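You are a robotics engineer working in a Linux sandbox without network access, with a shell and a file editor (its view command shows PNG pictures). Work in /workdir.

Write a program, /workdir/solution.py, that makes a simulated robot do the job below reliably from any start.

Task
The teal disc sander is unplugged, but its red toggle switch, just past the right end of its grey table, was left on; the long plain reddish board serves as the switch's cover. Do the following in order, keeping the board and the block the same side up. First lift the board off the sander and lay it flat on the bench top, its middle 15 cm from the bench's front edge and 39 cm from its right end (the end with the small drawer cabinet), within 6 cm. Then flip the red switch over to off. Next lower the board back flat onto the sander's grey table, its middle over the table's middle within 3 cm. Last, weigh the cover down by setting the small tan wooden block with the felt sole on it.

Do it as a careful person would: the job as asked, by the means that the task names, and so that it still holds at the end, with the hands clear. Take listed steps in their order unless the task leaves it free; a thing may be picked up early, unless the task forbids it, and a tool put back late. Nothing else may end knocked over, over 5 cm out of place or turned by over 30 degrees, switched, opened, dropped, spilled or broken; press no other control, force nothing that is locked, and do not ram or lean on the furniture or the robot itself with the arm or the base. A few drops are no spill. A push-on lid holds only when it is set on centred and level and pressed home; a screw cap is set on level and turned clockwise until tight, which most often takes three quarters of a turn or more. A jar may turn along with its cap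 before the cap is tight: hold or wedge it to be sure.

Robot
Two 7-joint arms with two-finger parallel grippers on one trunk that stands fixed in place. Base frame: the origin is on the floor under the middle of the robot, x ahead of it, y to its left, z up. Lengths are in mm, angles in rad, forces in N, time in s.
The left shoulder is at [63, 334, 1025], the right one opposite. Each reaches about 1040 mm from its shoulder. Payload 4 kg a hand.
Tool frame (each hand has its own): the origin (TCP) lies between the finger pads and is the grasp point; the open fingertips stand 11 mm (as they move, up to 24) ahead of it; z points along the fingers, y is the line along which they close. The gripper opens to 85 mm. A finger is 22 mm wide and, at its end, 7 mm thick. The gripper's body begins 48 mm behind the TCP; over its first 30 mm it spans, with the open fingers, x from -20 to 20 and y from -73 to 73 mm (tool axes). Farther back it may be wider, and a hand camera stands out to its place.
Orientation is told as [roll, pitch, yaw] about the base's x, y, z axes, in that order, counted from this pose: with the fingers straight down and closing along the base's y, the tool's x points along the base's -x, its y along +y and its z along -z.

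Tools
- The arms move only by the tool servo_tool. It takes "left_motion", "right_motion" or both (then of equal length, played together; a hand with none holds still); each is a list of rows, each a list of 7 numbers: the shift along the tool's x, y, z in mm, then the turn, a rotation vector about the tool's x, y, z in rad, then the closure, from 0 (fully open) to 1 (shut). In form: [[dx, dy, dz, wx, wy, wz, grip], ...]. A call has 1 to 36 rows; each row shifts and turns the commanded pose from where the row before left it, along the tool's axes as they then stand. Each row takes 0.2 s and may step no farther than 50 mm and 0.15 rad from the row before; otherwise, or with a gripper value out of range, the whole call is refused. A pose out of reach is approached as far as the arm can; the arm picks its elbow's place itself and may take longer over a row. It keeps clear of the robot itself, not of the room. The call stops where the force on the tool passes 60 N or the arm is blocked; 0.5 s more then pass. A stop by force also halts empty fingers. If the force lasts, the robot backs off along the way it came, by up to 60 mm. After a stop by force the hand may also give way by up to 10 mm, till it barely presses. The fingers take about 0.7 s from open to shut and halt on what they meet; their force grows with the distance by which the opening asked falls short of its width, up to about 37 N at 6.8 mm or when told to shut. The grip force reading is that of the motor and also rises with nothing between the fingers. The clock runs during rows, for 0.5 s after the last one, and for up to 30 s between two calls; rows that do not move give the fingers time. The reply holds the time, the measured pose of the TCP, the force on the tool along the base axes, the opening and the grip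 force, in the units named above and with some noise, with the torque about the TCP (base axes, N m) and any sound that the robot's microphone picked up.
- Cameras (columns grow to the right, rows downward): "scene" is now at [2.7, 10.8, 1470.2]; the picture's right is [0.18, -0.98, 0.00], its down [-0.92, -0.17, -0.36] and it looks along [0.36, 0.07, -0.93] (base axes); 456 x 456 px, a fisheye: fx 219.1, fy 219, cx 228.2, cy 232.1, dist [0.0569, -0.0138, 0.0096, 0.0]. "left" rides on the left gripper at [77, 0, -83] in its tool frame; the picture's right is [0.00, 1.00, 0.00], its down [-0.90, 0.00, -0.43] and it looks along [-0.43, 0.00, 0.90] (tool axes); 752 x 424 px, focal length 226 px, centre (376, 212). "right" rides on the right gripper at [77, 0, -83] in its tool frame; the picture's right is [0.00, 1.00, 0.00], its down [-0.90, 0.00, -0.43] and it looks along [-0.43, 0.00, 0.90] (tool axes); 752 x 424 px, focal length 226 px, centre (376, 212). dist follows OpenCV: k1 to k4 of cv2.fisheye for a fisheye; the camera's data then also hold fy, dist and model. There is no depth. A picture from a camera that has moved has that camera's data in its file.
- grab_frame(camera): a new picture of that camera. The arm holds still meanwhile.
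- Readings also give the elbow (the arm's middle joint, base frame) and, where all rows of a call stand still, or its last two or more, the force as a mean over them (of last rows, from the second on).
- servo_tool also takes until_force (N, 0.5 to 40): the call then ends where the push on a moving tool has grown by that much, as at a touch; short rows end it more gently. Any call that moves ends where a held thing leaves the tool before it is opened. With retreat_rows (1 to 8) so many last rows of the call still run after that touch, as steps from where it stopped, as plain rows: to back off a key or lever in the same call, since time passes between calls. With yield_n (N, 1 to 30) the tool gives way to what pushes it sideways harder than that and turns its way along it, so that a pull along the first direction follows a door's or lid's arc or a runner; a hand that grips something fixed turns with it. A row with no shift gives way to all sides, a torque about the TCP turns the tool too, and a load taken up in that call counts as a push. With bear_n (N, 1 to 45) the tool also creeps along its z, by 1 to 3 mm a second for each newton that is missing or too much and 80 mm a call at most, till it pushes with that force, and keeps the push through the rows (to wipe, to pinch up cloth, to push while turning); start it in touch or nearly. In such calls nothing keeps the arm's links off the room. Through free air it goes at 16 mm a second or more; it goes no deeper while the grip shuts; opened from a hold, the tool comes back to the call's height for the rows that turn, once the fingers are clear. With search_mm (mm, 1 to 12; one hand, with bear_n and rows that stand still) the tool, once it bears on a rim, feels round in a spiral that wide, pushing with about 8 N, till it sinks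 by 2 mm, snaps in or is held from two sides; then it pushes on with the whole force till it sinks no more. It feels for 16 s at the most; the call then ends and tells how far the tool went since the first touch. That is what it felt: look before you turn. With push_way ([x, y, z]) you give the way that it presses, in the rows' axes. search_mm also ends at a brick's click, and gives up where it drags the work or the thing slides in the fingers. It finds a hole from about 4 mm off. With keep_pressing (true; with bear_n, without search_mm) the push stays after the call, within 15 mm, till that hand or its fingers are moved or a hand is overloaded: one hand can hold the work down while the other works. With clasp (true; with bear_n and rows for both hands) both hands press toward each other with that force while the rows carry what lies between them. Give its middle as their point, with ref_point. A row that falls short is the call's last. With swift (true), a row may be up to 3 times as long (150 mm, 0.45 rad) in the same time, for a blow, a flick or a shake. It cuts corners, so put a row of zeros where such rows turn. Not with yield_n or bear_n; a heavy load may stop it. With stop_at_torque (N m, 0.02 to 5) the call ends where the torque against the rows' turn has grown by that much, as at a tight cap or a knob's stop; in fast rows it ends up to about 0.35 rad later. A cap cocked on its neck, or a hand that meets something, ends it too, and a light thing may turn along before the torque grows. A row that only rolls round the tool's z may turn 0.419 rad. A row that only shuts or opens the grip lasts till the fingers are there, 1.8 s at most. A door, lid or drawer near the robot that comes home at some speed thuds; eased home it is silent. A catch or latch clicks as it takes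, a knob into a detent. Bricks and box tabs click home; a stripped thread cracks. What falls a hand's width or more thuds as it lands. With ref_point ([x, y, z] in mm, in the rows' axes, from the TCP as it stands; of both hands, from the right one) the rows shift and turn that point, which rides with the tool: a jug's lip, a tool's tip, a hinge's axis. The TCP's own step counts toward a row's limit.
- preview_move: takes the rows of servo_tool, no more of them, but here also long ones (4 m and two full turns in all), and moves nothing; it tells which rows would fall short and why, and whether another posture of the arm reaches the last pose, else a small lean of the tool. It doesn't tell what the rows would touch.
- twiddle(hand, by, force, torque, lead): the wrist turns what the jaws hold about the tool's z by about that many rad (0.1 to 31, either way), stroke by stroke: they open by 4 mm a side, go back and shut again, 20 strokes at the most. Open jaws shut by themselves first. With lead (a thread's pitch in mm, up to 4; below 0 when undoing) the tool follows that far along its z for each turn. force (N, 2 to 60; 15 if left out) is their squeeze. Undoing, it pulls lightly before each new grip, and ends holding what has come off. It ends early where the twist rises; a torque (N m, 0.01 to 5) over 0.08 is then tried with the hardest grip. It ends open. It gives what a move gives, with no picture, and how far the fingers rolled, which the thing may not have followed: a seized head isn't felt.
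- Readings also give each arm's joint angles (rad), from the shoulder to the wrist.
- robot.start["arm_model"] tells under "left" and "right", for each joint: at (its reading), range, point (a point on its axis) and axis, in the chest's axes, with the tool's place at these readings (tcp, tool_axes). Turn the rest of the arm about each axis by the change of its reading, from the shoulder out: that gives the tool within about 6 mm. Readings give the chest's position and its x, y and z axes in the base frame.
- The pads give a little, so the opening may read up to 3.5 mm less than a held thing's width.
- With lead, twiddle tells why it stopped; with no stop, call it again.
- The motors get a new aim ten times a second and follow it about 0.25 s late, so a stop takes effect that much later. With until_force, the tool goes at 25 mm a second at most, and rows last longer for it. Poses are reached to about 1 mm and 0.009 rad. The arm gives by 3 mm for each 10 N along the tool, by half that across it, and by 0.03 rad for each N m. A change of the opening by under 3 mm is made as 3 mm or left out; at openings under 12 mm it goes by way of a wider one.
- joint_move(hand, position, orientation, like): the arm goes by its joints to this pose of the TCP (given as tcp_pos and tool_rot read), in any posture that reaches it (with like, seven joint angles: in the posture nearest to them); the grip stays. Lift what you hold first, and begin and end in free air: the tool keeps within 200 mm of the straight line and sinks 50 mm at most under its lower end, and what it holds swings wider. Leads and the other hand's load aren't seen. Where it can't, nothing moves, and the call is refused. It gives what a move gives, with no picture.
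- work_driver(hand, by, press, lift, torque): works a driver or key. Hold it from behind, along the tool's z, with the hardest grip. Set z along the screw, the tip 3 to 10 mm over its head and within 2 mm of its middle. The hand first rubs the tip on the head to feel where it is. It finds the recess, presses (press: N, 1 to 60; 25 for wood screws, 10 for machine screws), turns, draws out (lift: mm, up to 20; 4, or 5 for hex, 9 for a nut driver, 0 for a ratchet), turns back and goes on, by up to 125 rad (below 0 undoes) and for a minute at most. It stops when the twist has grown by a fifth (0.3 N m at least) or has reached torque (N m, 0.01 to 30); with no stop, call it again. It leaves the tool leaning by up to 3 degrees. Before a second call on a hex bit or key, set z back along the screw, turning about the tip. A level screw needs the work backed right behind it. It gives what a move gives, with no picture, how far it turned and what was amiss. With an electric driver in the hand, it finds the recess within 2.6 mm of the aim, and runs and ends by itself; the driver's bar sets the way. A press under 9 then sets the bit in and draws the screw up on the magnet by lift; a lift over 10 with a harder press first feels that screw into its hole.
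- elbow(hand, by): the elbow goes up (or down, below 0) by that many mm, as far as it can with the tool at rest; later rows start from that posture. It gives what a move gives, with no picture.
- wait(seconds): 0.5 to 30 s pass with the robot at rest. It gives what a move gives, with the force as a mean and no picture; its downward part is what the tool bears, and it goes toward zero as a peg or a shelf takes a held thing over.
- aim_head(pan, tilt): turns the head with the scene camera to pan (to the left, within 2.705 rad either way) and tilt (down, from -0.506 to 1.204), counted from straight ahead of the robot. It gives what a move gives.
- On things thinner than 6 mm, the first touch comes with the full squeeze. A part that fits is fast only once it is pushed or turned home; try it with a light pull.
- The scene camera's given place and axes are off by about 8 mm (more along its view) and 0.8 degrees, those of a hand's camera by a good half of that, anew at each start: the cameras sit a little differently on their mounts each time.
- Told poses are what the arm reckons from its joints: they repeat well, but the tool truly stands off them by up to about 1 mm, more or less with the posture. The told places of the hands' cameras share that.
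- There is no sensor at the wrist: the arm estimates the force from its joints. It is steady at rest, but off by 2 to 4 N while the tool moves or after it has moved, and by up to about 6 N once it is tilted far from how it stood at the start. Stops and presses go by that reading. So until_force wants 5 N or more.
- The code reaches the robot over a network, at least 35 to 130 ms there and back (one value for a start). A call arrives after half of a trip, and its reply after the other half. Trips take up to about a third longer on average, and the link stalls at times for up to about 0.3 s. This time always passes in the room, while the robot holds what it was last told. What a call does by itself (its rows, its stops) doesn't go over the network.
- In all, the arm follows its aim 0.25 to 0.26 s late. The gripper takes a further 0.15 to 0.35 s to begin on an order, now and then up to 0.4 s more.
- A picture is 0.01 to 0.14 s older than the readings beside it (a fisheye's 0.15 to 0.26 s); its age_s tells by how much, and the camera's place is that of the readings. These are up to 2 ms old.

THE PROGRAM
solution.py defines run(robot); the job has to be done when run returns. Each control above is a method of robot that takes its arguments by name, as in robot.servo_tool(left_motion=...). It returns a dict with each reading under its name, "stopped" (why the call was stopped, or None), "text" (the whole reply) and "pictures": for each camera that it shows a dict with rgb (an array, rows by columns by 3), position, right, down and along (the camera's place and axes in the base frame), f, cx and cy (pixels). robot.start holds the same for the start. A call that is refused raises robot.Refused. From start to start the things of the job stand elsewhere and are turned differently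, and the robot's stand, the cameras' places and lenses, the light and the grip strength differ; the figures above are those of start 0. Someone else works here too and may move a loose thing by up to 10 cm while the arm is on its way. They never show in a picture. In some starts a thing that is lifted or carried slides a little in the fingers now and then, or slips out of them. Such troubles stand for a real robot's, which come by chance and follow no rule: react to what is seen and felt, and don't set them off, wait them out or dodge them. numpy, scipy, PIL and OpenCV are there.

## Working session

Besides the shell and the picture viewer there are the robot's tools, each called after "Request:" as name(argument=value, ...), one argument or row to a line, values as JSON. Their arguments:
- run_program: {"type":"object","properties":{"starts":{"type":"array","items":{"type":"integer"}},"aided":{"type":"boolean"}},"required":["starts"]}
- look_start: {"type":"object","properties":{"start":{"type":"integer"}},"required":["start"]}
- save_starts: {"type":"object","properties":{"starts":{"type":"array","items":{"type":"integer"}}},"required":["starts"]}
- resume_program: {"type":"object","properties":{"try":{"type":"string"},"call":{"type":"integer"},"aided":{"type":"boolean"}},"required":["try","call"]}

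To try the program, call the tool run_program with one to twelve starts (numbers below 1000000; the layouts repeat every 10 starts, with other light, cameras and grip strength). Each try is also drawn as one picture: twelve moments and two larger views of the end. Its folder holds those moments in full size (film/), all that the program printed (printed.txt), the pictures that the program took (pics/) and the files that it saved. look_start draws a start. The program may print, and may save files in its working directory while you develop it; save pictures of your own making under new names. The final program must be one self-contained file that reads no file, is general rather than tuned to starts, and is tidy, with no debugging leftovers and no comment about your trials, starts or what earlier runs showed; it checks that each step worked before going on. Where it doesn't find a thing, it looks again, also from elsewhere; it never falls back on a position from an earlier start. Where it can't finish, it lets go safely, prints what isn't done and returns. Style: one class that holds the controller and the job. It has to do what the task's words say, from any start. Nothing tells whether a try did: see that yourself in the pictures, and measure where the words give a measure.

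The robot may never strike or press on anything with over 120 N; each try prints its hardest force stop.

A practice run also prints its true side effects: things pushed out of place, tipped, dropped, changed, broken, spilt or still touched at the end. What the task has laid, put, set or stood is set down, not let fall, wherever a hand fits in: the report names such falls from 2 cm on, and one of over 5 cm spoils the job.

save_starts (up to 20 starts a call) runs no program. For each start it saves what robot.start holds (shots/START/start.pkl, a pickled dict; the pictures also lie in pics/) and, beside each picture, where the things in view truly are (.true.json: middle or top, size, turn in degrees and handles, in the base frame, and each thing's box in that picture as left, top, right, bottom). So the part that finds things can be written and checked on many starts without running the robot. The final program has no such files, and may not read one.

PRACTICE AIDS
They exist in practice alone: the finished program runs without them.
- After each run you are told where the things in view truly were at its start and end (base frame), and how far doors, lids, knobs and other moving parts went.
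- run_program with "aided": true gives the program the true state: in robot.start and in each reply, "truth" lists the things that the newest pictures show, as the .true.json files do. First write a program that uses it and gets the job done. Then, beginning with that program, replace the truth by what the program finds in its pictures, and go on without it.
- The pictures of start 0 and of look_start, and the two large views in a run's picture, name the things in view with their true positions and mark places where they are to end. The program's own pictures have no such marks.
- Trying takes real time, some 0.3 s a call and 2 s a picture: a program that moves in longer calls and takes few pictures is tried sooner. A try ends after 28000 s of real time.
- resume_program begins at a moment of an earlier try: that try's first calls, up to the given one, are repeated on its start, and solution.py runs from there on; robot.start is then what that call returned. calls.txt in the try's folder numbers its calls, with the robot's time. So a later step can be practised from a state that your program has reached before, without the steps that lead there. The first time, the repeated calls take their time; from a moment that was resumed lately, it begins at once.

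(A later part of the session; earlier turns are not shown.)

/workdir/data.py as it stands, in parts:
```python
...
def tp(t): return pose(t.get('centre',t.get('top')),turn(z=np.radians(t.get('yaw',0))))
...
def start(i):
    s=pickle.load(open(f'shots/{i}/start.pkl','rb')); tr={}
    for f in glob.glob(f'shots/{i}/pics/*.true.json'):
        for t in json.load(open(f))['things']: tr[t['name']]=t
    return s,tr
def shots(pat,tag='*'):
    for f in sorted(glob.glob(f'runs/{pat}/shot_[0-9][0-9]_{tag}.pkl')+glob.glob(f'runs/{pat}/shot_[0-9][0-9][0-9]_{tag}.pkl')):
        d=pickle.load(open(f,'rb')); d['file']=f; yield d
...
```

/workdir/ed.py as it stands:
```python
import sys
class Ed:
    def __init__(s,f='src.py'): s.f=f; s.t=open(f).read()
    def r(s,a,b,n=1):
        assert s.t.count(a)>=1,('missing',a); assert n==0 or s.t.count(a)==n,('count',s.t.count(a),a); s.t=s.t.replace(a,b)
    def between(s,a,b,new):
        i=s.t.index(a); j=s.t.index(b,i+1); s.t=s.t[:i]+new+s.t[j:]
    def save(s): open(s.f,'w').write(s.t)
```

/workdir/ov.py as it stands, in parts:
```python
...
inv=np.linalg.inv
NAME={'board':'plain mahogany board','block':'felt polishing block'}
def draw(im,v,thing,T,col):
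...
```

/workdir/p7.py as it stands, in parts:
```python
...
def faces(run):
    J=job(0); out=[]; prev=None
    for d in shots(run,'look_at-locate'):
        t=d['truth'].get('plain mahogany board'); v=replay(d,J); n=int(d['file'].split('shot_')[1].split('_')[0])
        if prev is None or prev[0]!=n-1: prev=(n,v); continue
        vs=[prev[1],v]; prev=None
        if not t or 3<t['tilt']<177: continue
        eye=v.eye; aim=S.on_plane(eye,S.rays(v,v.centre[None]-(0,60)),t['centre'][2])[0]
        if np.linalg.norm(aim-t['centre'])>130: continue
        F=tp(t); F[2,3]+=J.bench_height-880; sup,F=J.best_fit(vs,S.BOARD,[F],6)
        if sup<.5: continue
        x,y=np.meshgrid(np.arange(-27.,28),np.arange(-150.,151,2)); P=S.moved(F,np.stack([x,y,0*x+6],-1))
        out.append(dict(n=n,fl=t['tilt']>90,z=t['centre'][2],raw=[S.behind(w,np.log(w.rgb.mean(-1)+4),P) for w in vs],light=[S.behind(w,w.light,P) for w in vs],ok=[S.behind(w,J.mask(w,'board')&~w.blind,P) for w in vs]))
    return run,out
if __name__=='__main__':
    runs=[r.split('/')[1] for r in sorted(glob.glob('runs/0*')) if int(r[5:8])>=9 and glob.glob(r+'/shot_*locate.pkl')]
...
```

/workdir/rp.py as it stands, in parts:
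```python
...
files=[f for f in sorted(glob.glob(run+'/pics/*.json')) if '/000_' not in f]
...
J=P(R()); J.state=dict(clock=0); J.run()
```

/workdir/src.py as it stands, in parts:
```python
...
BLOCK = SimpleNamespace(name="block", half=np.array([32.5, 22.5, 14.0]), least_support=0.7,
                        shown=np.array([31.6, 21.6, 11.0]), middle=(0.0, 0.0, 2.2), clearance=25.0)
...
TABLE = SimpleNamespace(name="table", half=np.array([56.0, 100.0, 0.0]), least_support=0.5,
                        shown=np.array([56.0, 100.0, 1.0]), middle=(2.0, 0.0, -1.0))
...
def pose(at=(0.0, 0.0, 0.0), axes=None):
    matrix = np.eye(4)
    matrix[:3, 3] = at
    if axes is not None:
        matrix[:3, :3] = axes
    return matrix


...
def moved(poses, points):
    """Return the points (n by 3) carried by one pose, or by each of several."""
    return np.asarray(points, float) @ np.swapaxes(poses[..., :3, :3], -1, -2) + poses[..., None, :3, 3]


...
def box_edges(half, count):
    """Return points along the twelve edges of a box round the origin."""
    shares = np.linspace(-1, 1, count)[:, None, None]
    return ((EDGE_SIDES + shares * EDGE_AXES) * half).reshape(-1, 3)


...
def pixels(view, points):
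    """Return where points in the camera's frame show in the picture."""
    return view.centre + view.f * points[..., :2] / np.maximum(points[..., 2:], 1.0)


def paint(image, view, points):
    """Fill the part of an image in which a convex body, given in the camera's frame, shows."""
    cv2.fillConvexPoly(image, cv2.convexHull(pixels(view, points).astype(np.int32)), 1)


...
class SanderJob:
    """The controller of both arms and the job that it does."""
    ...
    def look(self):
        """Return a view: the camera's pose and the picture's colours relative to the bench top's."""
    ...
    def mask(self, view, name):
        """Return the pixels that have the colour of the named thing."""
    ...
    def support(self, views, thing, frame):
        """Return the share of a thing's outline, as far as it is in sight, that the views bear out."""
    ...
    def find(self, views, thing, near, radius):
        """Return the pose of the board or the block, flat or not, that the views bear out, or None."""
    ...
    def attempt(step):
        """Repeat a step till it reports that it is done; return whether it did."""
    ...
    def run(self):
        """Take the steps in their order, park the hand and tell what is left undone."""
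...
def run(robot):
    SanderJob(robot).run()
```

View /workdir/v.png

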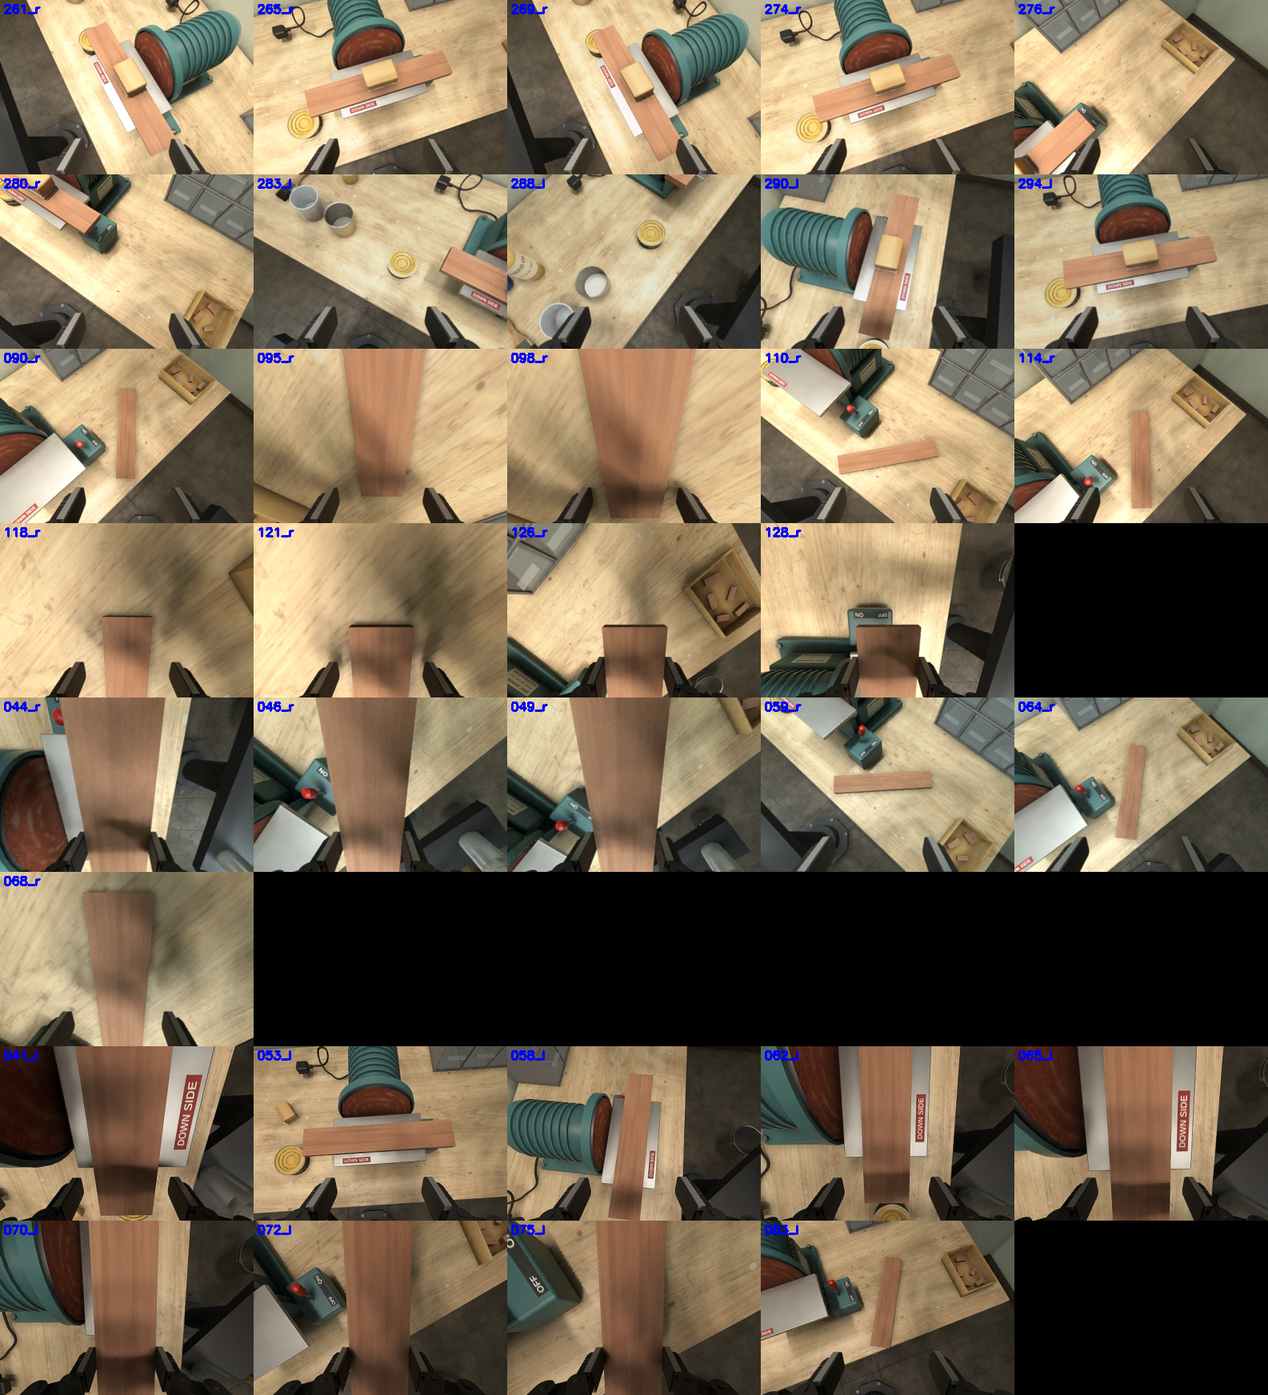

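```bash
cd /workdir && cat rp.py; cat data.py | head -40
```

```text
# Replay an unaided try's pictures through its own program, with faked motion, and log what it concluded.
from data import *
import sys, importlib.util
from PIL import Image
from types import SimpleNamespace as NS
run=sys.argv[1]; srcf=sys.argv[2] if len(sys.argv)>2 else run+'/solution.py'
G={}; exec(open(srcf).read()+open('dev.py').read().replace("_pk.dump(","0 and _pk.dump("),G); S=NS(**G)
files=[f for f in sorted(glob.glob(run+'/pics/*.json')) if '/000_' not in f]
class R:
    Refused=KeyError
    start=start(int(run[-1]))[0]
    def grab_frame(s,camera):
        if not files: sys.exit('out of pictures')
        f=files.pop(0); assert camera in f,(camera,f)
        p={k:np.array(x) for k,x in json.load(open(f)).items()}; p['rgb']=np.array(Image.open(f[:-4]+'png').convert('RGB'))
        d=np.linalg.norm((J.tool()@S.MOUNT)[:3,3]-p['position']); J.state['clock']=int(f.split('/')[-1][:3])
        if d>12: print('   (pose differs',round(d),f[-14:],')')
        return dict(pictures={camera:p})
class P(S.Dev):
    T={}; w=0
    def tool(s): return s.T.get(s.hand,np.eye(4))
    def grip_width(s): return s.opening[s.hand] or s.w
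    def servo(s,steps,**k):
        for st in steps: s.T[s.hand]=s.tool()@S.nudge(st)
        return 'force' if k.get('until_force')==7 else None
    def go(s,way,*a,**k): s.T[s.hand]=way[-1]
    def swing(s,tool): s.T[s.hand]=tool; return True
    def take(s,thing,frame,grip): s.w=grip.width; S.Dev.take(s,thing,frame,grip)
    def lower(s,h): s.T[s.hand]=S.raised(s.tool(),h-s.tool()[2,3]); return True
J=P(R()); J.state=dict(clock=0); J.run()
import pickle,glob,json,numpy as np,cv2
from scipy.spatial.transform import Rotation as Rot
def pose(p=(0,0,0),R=np.eye(3)):
    T=np.eye(4);T[:3,:3]=R;T[:3,3]=p;return T
def turn(x=0.,y=0.,z=0.): return Rot.from_euler('xyz',[x,y,z]).as_matrix()
def tp(t): return pose(t.get('centre',t.get('top')),turn(z=np.radians(t.get('yaw',0))))
def proj(p,P):
    P=np.asarray(P,float)-p['position']; z=P@p['along']
    return np.stack([p['cx']+p['f']*(P@p['right'])/z,p['cy']+p['f']*(P@p['down'])/z],-1)
def ap(T,P): return np.asarray(P,float)@T[:3,:3].T+T[:3,3]
def start(i):
    s=pickle.load(open(f'shots/{i}/start.pkl','rb')); tr={}
    for f in glob.glob(f'shots/{i}/pics/*.true.json'):
        for t in json.load(open(f))['things']: tr[t['name']]=t
    return s,tr
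def shots(pat,tag='*'):
    for f in sorted(glob.glob(f'runs/{pat}/shot_[0-9][0-9]_{tag}.pkl')+glob.glob(f'runs/{pat}/shot_[0-9][0-9][0-9]_{tag}.pkl')):
        d=pickle.load(open(f,'rb')); d['file']=f; yield d
def replay(d,J):
    from types import SimpleNamespace as NS
    import copy, src
    J.hand=d['cam']; J.state=d['state']
    for k,v in d['mem'].items(): setattr(J,k,copy.deepcopy(v))
    J.robot=NS(grab_frame=lambda camera:dict(pictures={camera:d['pic']}))
    v=src.SanderJob.look(J); v.d=d; return v
def job(i=0):
    from types import SimpleNamespace as NS
    import src
    return src.SanderJob(NS(start=start(i)[0]))
def shot(run,n): 
    f=glob.glob(f'runs/{run}*/shot_{n:03d}_*.pkl')[0]; d=pickle.load(open(f,'rb')); d['file']=f; return d
```

```bash
cd /workdir && export OMP_NUM_THREADS=1 OPENBLAS_NUM_THREADS=1 && cat > t25.py <<'E'
# replay survey of an unaided try, then evaluate find(BLOCK) on given picture pairs
import sys
a=sys.argv[1:]; sys.argv=['',a[0],'src.py']
exec(open('rp.py').read().replace('J.run()','J.attempt(J.find_sander); J.attempt(J.survey)'))
def view(n):
    f=glob.glob(f'{run}/pics/{n:03d}_*.json')[0]; J.hand=f.split('_')[-1][:-5]; files[:]=[f]; J.opening[J.hand]=85.
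    p=json.load(open(f)); J.T[J.hand]=S.pose(np.array(p['position']),np.c_[p['right'],p['down'],p['along']])@np.linalg.inv(S.MOUNT); return J.look()
out=[]
for pair in a[1:]:
    V=[view(int(n)) for n in pair.split(',')]; near=S.moved(J.sander,[(-2,0,26)])[0]
    r=J.find(V,S.BLOCK,near,400)
    for v in V:
        im=v.rgb.copy(); m=J.mask(v,'block'); e=m&~cv2.erode(m.astype(np.uint8),np.ones((3,3))).astype(bool); im[e]=(0,0,255)
        x,y=S.pixels(v,S.moved(np.linalg.inv(v.eye),[near]))[0].astype(int); x=np.clip(x,80,670); y=np.clip(y,80,340)
        out.append(cv2.resize(im[y-80:y+80,x-80:x+80],None,fx=2.4,fy=2.4,interpolation=cv2.INTER_NEAREST))
        c=S.pixels(v,S.moved(np.linalg.inv(v.eye),[near+(0,0,14)]))[0].astype(int); print('top',v.rgb[c[1],c[0]],'red %.3f yellow %.3f'%(v.red[c[1],c[0]],v.yellow[c[1],c[0]]))
Image.fromarray(np.hstack(out)).save('v.png')
E
python t25.py runs/025_start129 269,274 261,265
```

```text
   19 calib right True [-1.6 -5.6 -2.3] [-0.18, 0.28, -0.26] 880.7
   24 survey True [ 638.5 -101.9 1010.7] -0.1 corner (-158.1,-648.1,-130.0 y-0.1 t0.0)Traceback (most recent call last):
  File "/workdir/t25.py", line 10, in <module>
    V=[view(int(n)) for n in pair.split(',')]; near=S.moved(J.sander,[(-2,0,26)])[0]
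       ~~~~^^^^^^^^
  File "/workdir/t25.py", line 7, in view
    p=json.load(open(f)); J.T[J.hand]=S.pose(np.array(p['position']),np.c_[p['right'],p['down'],p['along']])@np.linalg.inv(S.MOUNT); return J.look()
                                                                                                                                            ~~~~~~^^
  File "<string>", line 1325, in look
AttributeError: 'NoneType' object has no attribute 'f_code'
```

View /workdir/v.png

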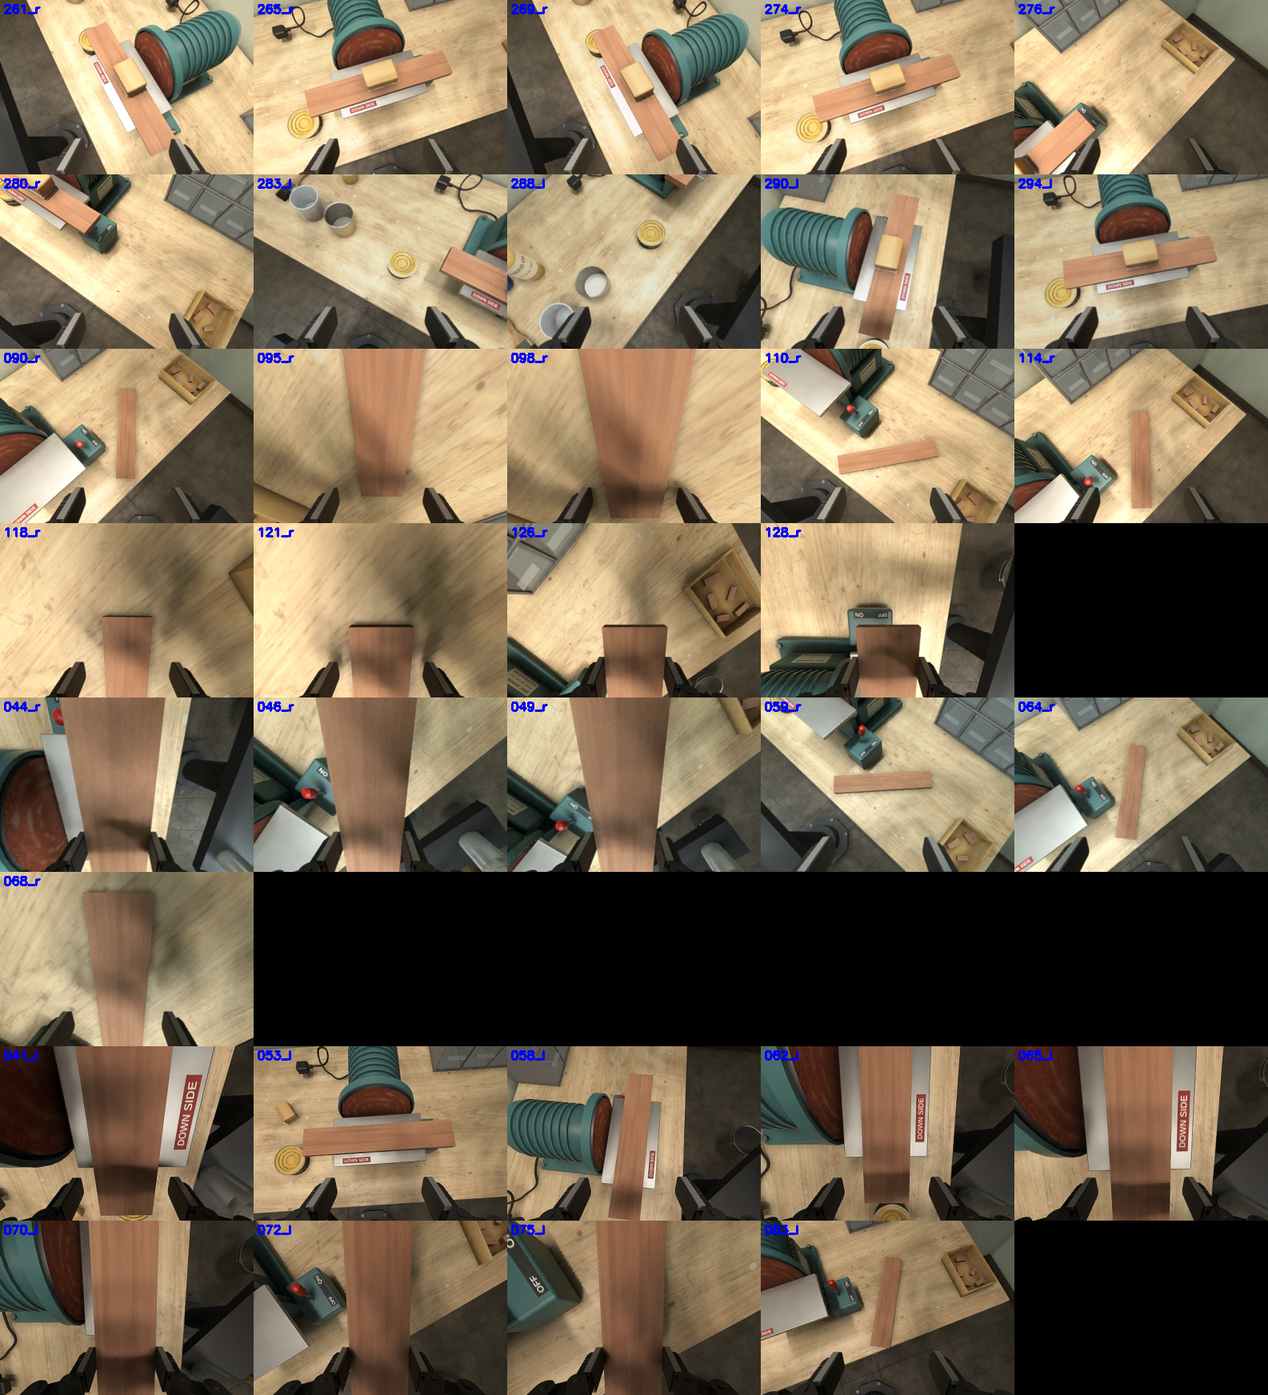

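```bash
cd /workdir && export OMP_NUM_THREADS=1 OPENBLAS_NUM_THREADS=1 && sed -i 's/return J.look()/return S.SanderJob.look(J)/' t25.py && python t25.py runs/025_start129 269,274 261,265
```

```text
   19 calib right True [-1.6 -5.6 -2.3] [-0.18, 0.28, -0.26] 880.7
   24 survey True [ 638.5 -101.9 1010.7] -0.1 corner (-158.1,-648.1,-130.0 y-0.1 t0.0)
  274    fit flat 0.44 (-27.3,-336.0,26.0 y0.6 t0.0)
  274    fit tipped 0.54 (321.4,-251.8,-116.0 y88.5 t180.0)
  274    fit free 0.71 (-40.6,-280.1,53.8 y-5.3 t15.7)
  274 #7 find block (-40.6,-280.1,53.8 y-5.3 t15.7) 0.71 1.2s
top [248 219 160] red 0.011 yellow 0.025
top [248 212 148] red 0.031 yellow 0.070
  265    fit flat 0.52 (-67.4,-312.9,26.0 y-0.6 t0.0)
  265    fit tipped 0.63 (-33.9,225.6,-107.5 y88.8 t90.0)
  265    fit free 0.60 (-5.1,369.0,-41.0 y-1.6 t18.6)
  265 #7 find block None  1.2s
top [255 233 170] red 0.013 yellow 0.030
top [248 213 150] red 0.028 yellow 0.063
```

View /workdir/v.png

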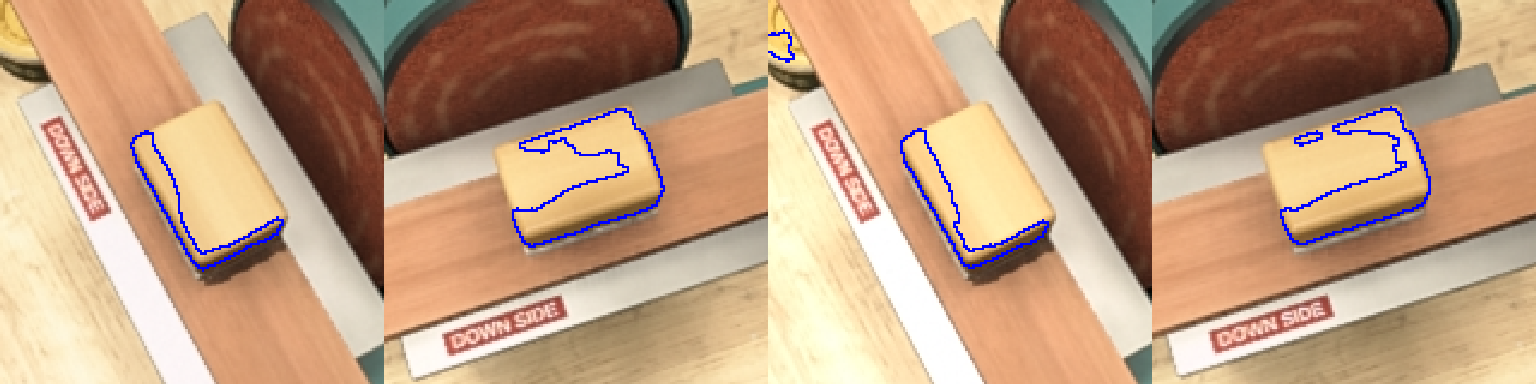

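```bash
cd /workdir && export OMP_NUM_THREADS=1 OPENBLAS_NUM_THREADS=1 && python - <<'E'
from ed import Ed
e = Ed()
e.r('''                        & (yellow > np.maximum(0.3 * red, 1.5 * red - 0.15)) & (yellow < 0.13 + 2 * red))
''', '''                        & (yellow > np.maximum(0.3 * red, 1.5 * red - 0.15)) & (yellow < 0.13 + 2 * red))
                # With a sheen on it, the block is as pale as the bench; the table hides the real bench.
                mask |= self.mask(view, "bench") & (yellow > red) & self.before_table(view)
''')
e.r('''    def rim(self, view, thing):
''', '''    def before_table(self, view):
        """Return the pixels that have the sander's table behind them."""
        image = np.zeros(view.blind.shape, np.uint8)
        corners = moved(inv(view.eye) @ self.sander, box_edges(TABLE.half, 2))
        if corners[:, 2].min() > 0:
            paint(image, view, corners)
        return image.astype(bool)

    def rim(self, view, thing):
''')
e.save()
E
python t25.py runs/025_start129 269,274 261,265
cat > t26.py <<'E'
from data import *
import src, src_v5, copy
from types import SimpleNamespace as NS
from multiprocessing import Pool
inv=np.linalg.inv
def one(run):
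    D=[d for d in shots(run[5:],'look_at-locate') if 'block' in d['mem']['seen'] and d['mem']['seen']['block'][2,3]>1025 and abs(d['mem']['seen']['block'][2,3]-1036)<8]
    if len(D)<2 or D[-1]['cam']!=D[-2]['cam'] or 'felt polishing block' not in D[-1]['truth']: return None
    tr=tp(D[-1]['truth']['felt polishing block'])
    if tr[2,3]<1030: return None
    out=[]
    for M in (src_v5,src):
        J=M.SanderJob(NS(start=start(0)[0])); V=[]
        for d in D[-2:]:
            J.hand=d['cam']; J.state=d['state']
            for k,v in d['mem'].items(): setattr(J,k,copy.deepcopy(v))
            J.robot=NS(grab_frame=lambda camera:dict(pictures={camera:d['pic']})); V.append(J.look())
        r=J.find(V,M.BLOCK,J.seen['block'][:3,3],400)
        out.append((0,999) if r is None else (J.support(V,M.BLOCK,r),np.linalg.norm(r[:3,3]-tr[:3,3])))
    return run,out
if __name__=='__main__':
    with Pool(2) as Q: R=[r for r in Q.map(one,sorted(glob.glob('runs/0[0-2]*_start*')),1) if r]
    print(len(R)); A=np.array([r[1] for r in R])
    print('support old/new min',A[:,:,0].min(0).round(2),'mean',A[:,:,0].mean(0).round(3),'err max',A[:,:,1].max(0).round(1))
    for r,o in R:
        if abs(o[0][0]-o[1][0])>.04 or o[1][0]<.8: print(r[5:],np.round(o,2).tolist())
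E
python t26.py 2>&1 | tail -40
```

```text
   19 calib right True [-1.6 -5.6 -2.3] [-0.18, 0.28, -0.26] 880.7
   24 survey True [ 638.5 -101.9 1010.7] -0.1 corner (-158.1,-648.1,-130.0 y-0.1 t0.0)
  274 #7 find block (3.6,-0.4,26.0 y90.2 t0.0) 0.95 0.4s
top [248 219 160] red 0.011 yellow 0.025
top [248 212 148] red 0.031 yellow 0.070
  265 #7 find block (4.1,-0.4,26.0 y89.9 t0.0) 0.94 0.3s
top [255 233 170] red 0.013 yellow 0.030
top [248 213 150] red 0.028 yellow 0.063
44
support old/new min [0.78 0.77] mean [0.933 0.94 ] err max [5.9 6. ]
008_start20 [[0.81, 3.22], [0.85, 2.83]]
008_start24 [[0.83, 2.31], [0.94, 2.3]]
010_start39 [[0.78, 5.93], [0.77, 5.98]]
010_start47 [[0.86, 0.65], [0.9, 0.69]]
021_start67 [[0.8, 0.97], [0.88, 1.01]]
```

```bash
cd /workdir && export OMP_NUM_THREADS=1 OPENBLAS_NUM_THREADS=1 && cat > t27.py <<'E'
from data import *
import src, src_v5, copy
from types import SimpleNamespace as NS
from multiprocessing import Pool
def one(run):
    D=list(shots(run[5:],'look_at-locate')); res=[]
    pairs=[(a,b) for a,b in zip(D[::2],D[1::2]) if a['cam']==b['cam'] and a['mem']['corner'] is not None]
    for pair in pairs[::2]:
        out=[]
        for M in (src_v5,src):
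            J=M.SanderJob(NS(start=start(0)[0])); V=[]
            for d in pair:
                J.hand=d['cam']; J.state=d['state']
                for k,v in d['mem'].items(): setattr(J,k,copy.deepcopy(v))
                J.robot=NS(grab_frame=lambda camera:dict(pictures={camera:d['pic']})); V.append(J.look())
            r=J.find(V,M.BLOCK,J.sander[:3,3],400); t=pair[1]['truth'].get('felt polishing block')
            out.append(None if r is None else 999 if t is None else round(float(np.linalg.norm(r[:3,3]-tp(t)[:3,3]))))
        res.append((pair[1]['file'][5:30],out))
    return res
if __name__=='__main__':
    runs=sorted(glob.glob('runs/0[0-2]*_start*')); runs=[r for r in runs if int(r[5:8])>=8 and glob.glob(r+'/shot_*')][::2]
    with Pool(2) as Q: R=sum(Q.map(one,runs,1),[])
    cls=lambda x:'none' if x is None else 'ok' if x<15 else 'wrong'
    from collections import Counter
    print(len(R),Counter((cls(o[0]),cls(o[1])) for _,o in R))
    for f,o in R:
        if cls(o[0])!=cls(o[1]) or cls(o[1])=='wrong': print(f,o)
E
timeout 560 python t27.py 2>&1 | tail -20
```

```text
159 Counter({('ok', 'ok'): 98, ('none', 'none'): 53, ('wrong', 'wrong'): 8})
008_start20/shot_007_look [21, 21]
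010_start30/shot_007_look [27, 27]
011_start0/shot_008_look_ [26, 26]
013_start2/shot_021_look_ [16, 16]
013_start6/shot_020_look_ [999, 999]
021_start61/shot_054_look [107, 109]
021_start67/shot_046_look [500, 500]
024_start76/shot_018_look [999, 999]
```

```bash
cd /workdir && awk 'length>112' src.py | wc -l && cp src.py src_v6.py && cp src.py solution.py && python -c "import solution; print('ok')" && grep -n "#" solution.py | grep -v -- "-----" | cut -c1-130
```

```text
0
ok
22:# The arms: how far elbow and wrist stay bent, and how far the shoulder turns in, and out to park.
27:# The hand: tool axes with the fingers down, the camera's mount and the fingers.
39:# The things: half sizes of the body and of its coloured part, that part's middle, and how high
40:# they are carried over what they pass.  The board needs room for its free end to sag.
50:# The sander in its own frame.  Boxes are corner pairs, drums are (from x, to x, radius).
63:# The board's place on the bench, from the front edge and from the right end.
65:# A first guess of the bench's height, which is then measured.
68:# Clearances: of a travelling hand over the bench, of the open fingers before they take a thing,
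69:# and of a lifted thing from the bench's edge.
74:# To roll the board over, the fingers open this wide and come in level over this distance.
78:# How far a fit may shift and turn a thing that lies askew, along and about its own axes.
292:        # In glare the red channel clips, so that wood reads less red than it is.
349:                # With a sheen on it, the block is as pale as the bench; the table hides the real bench.
```

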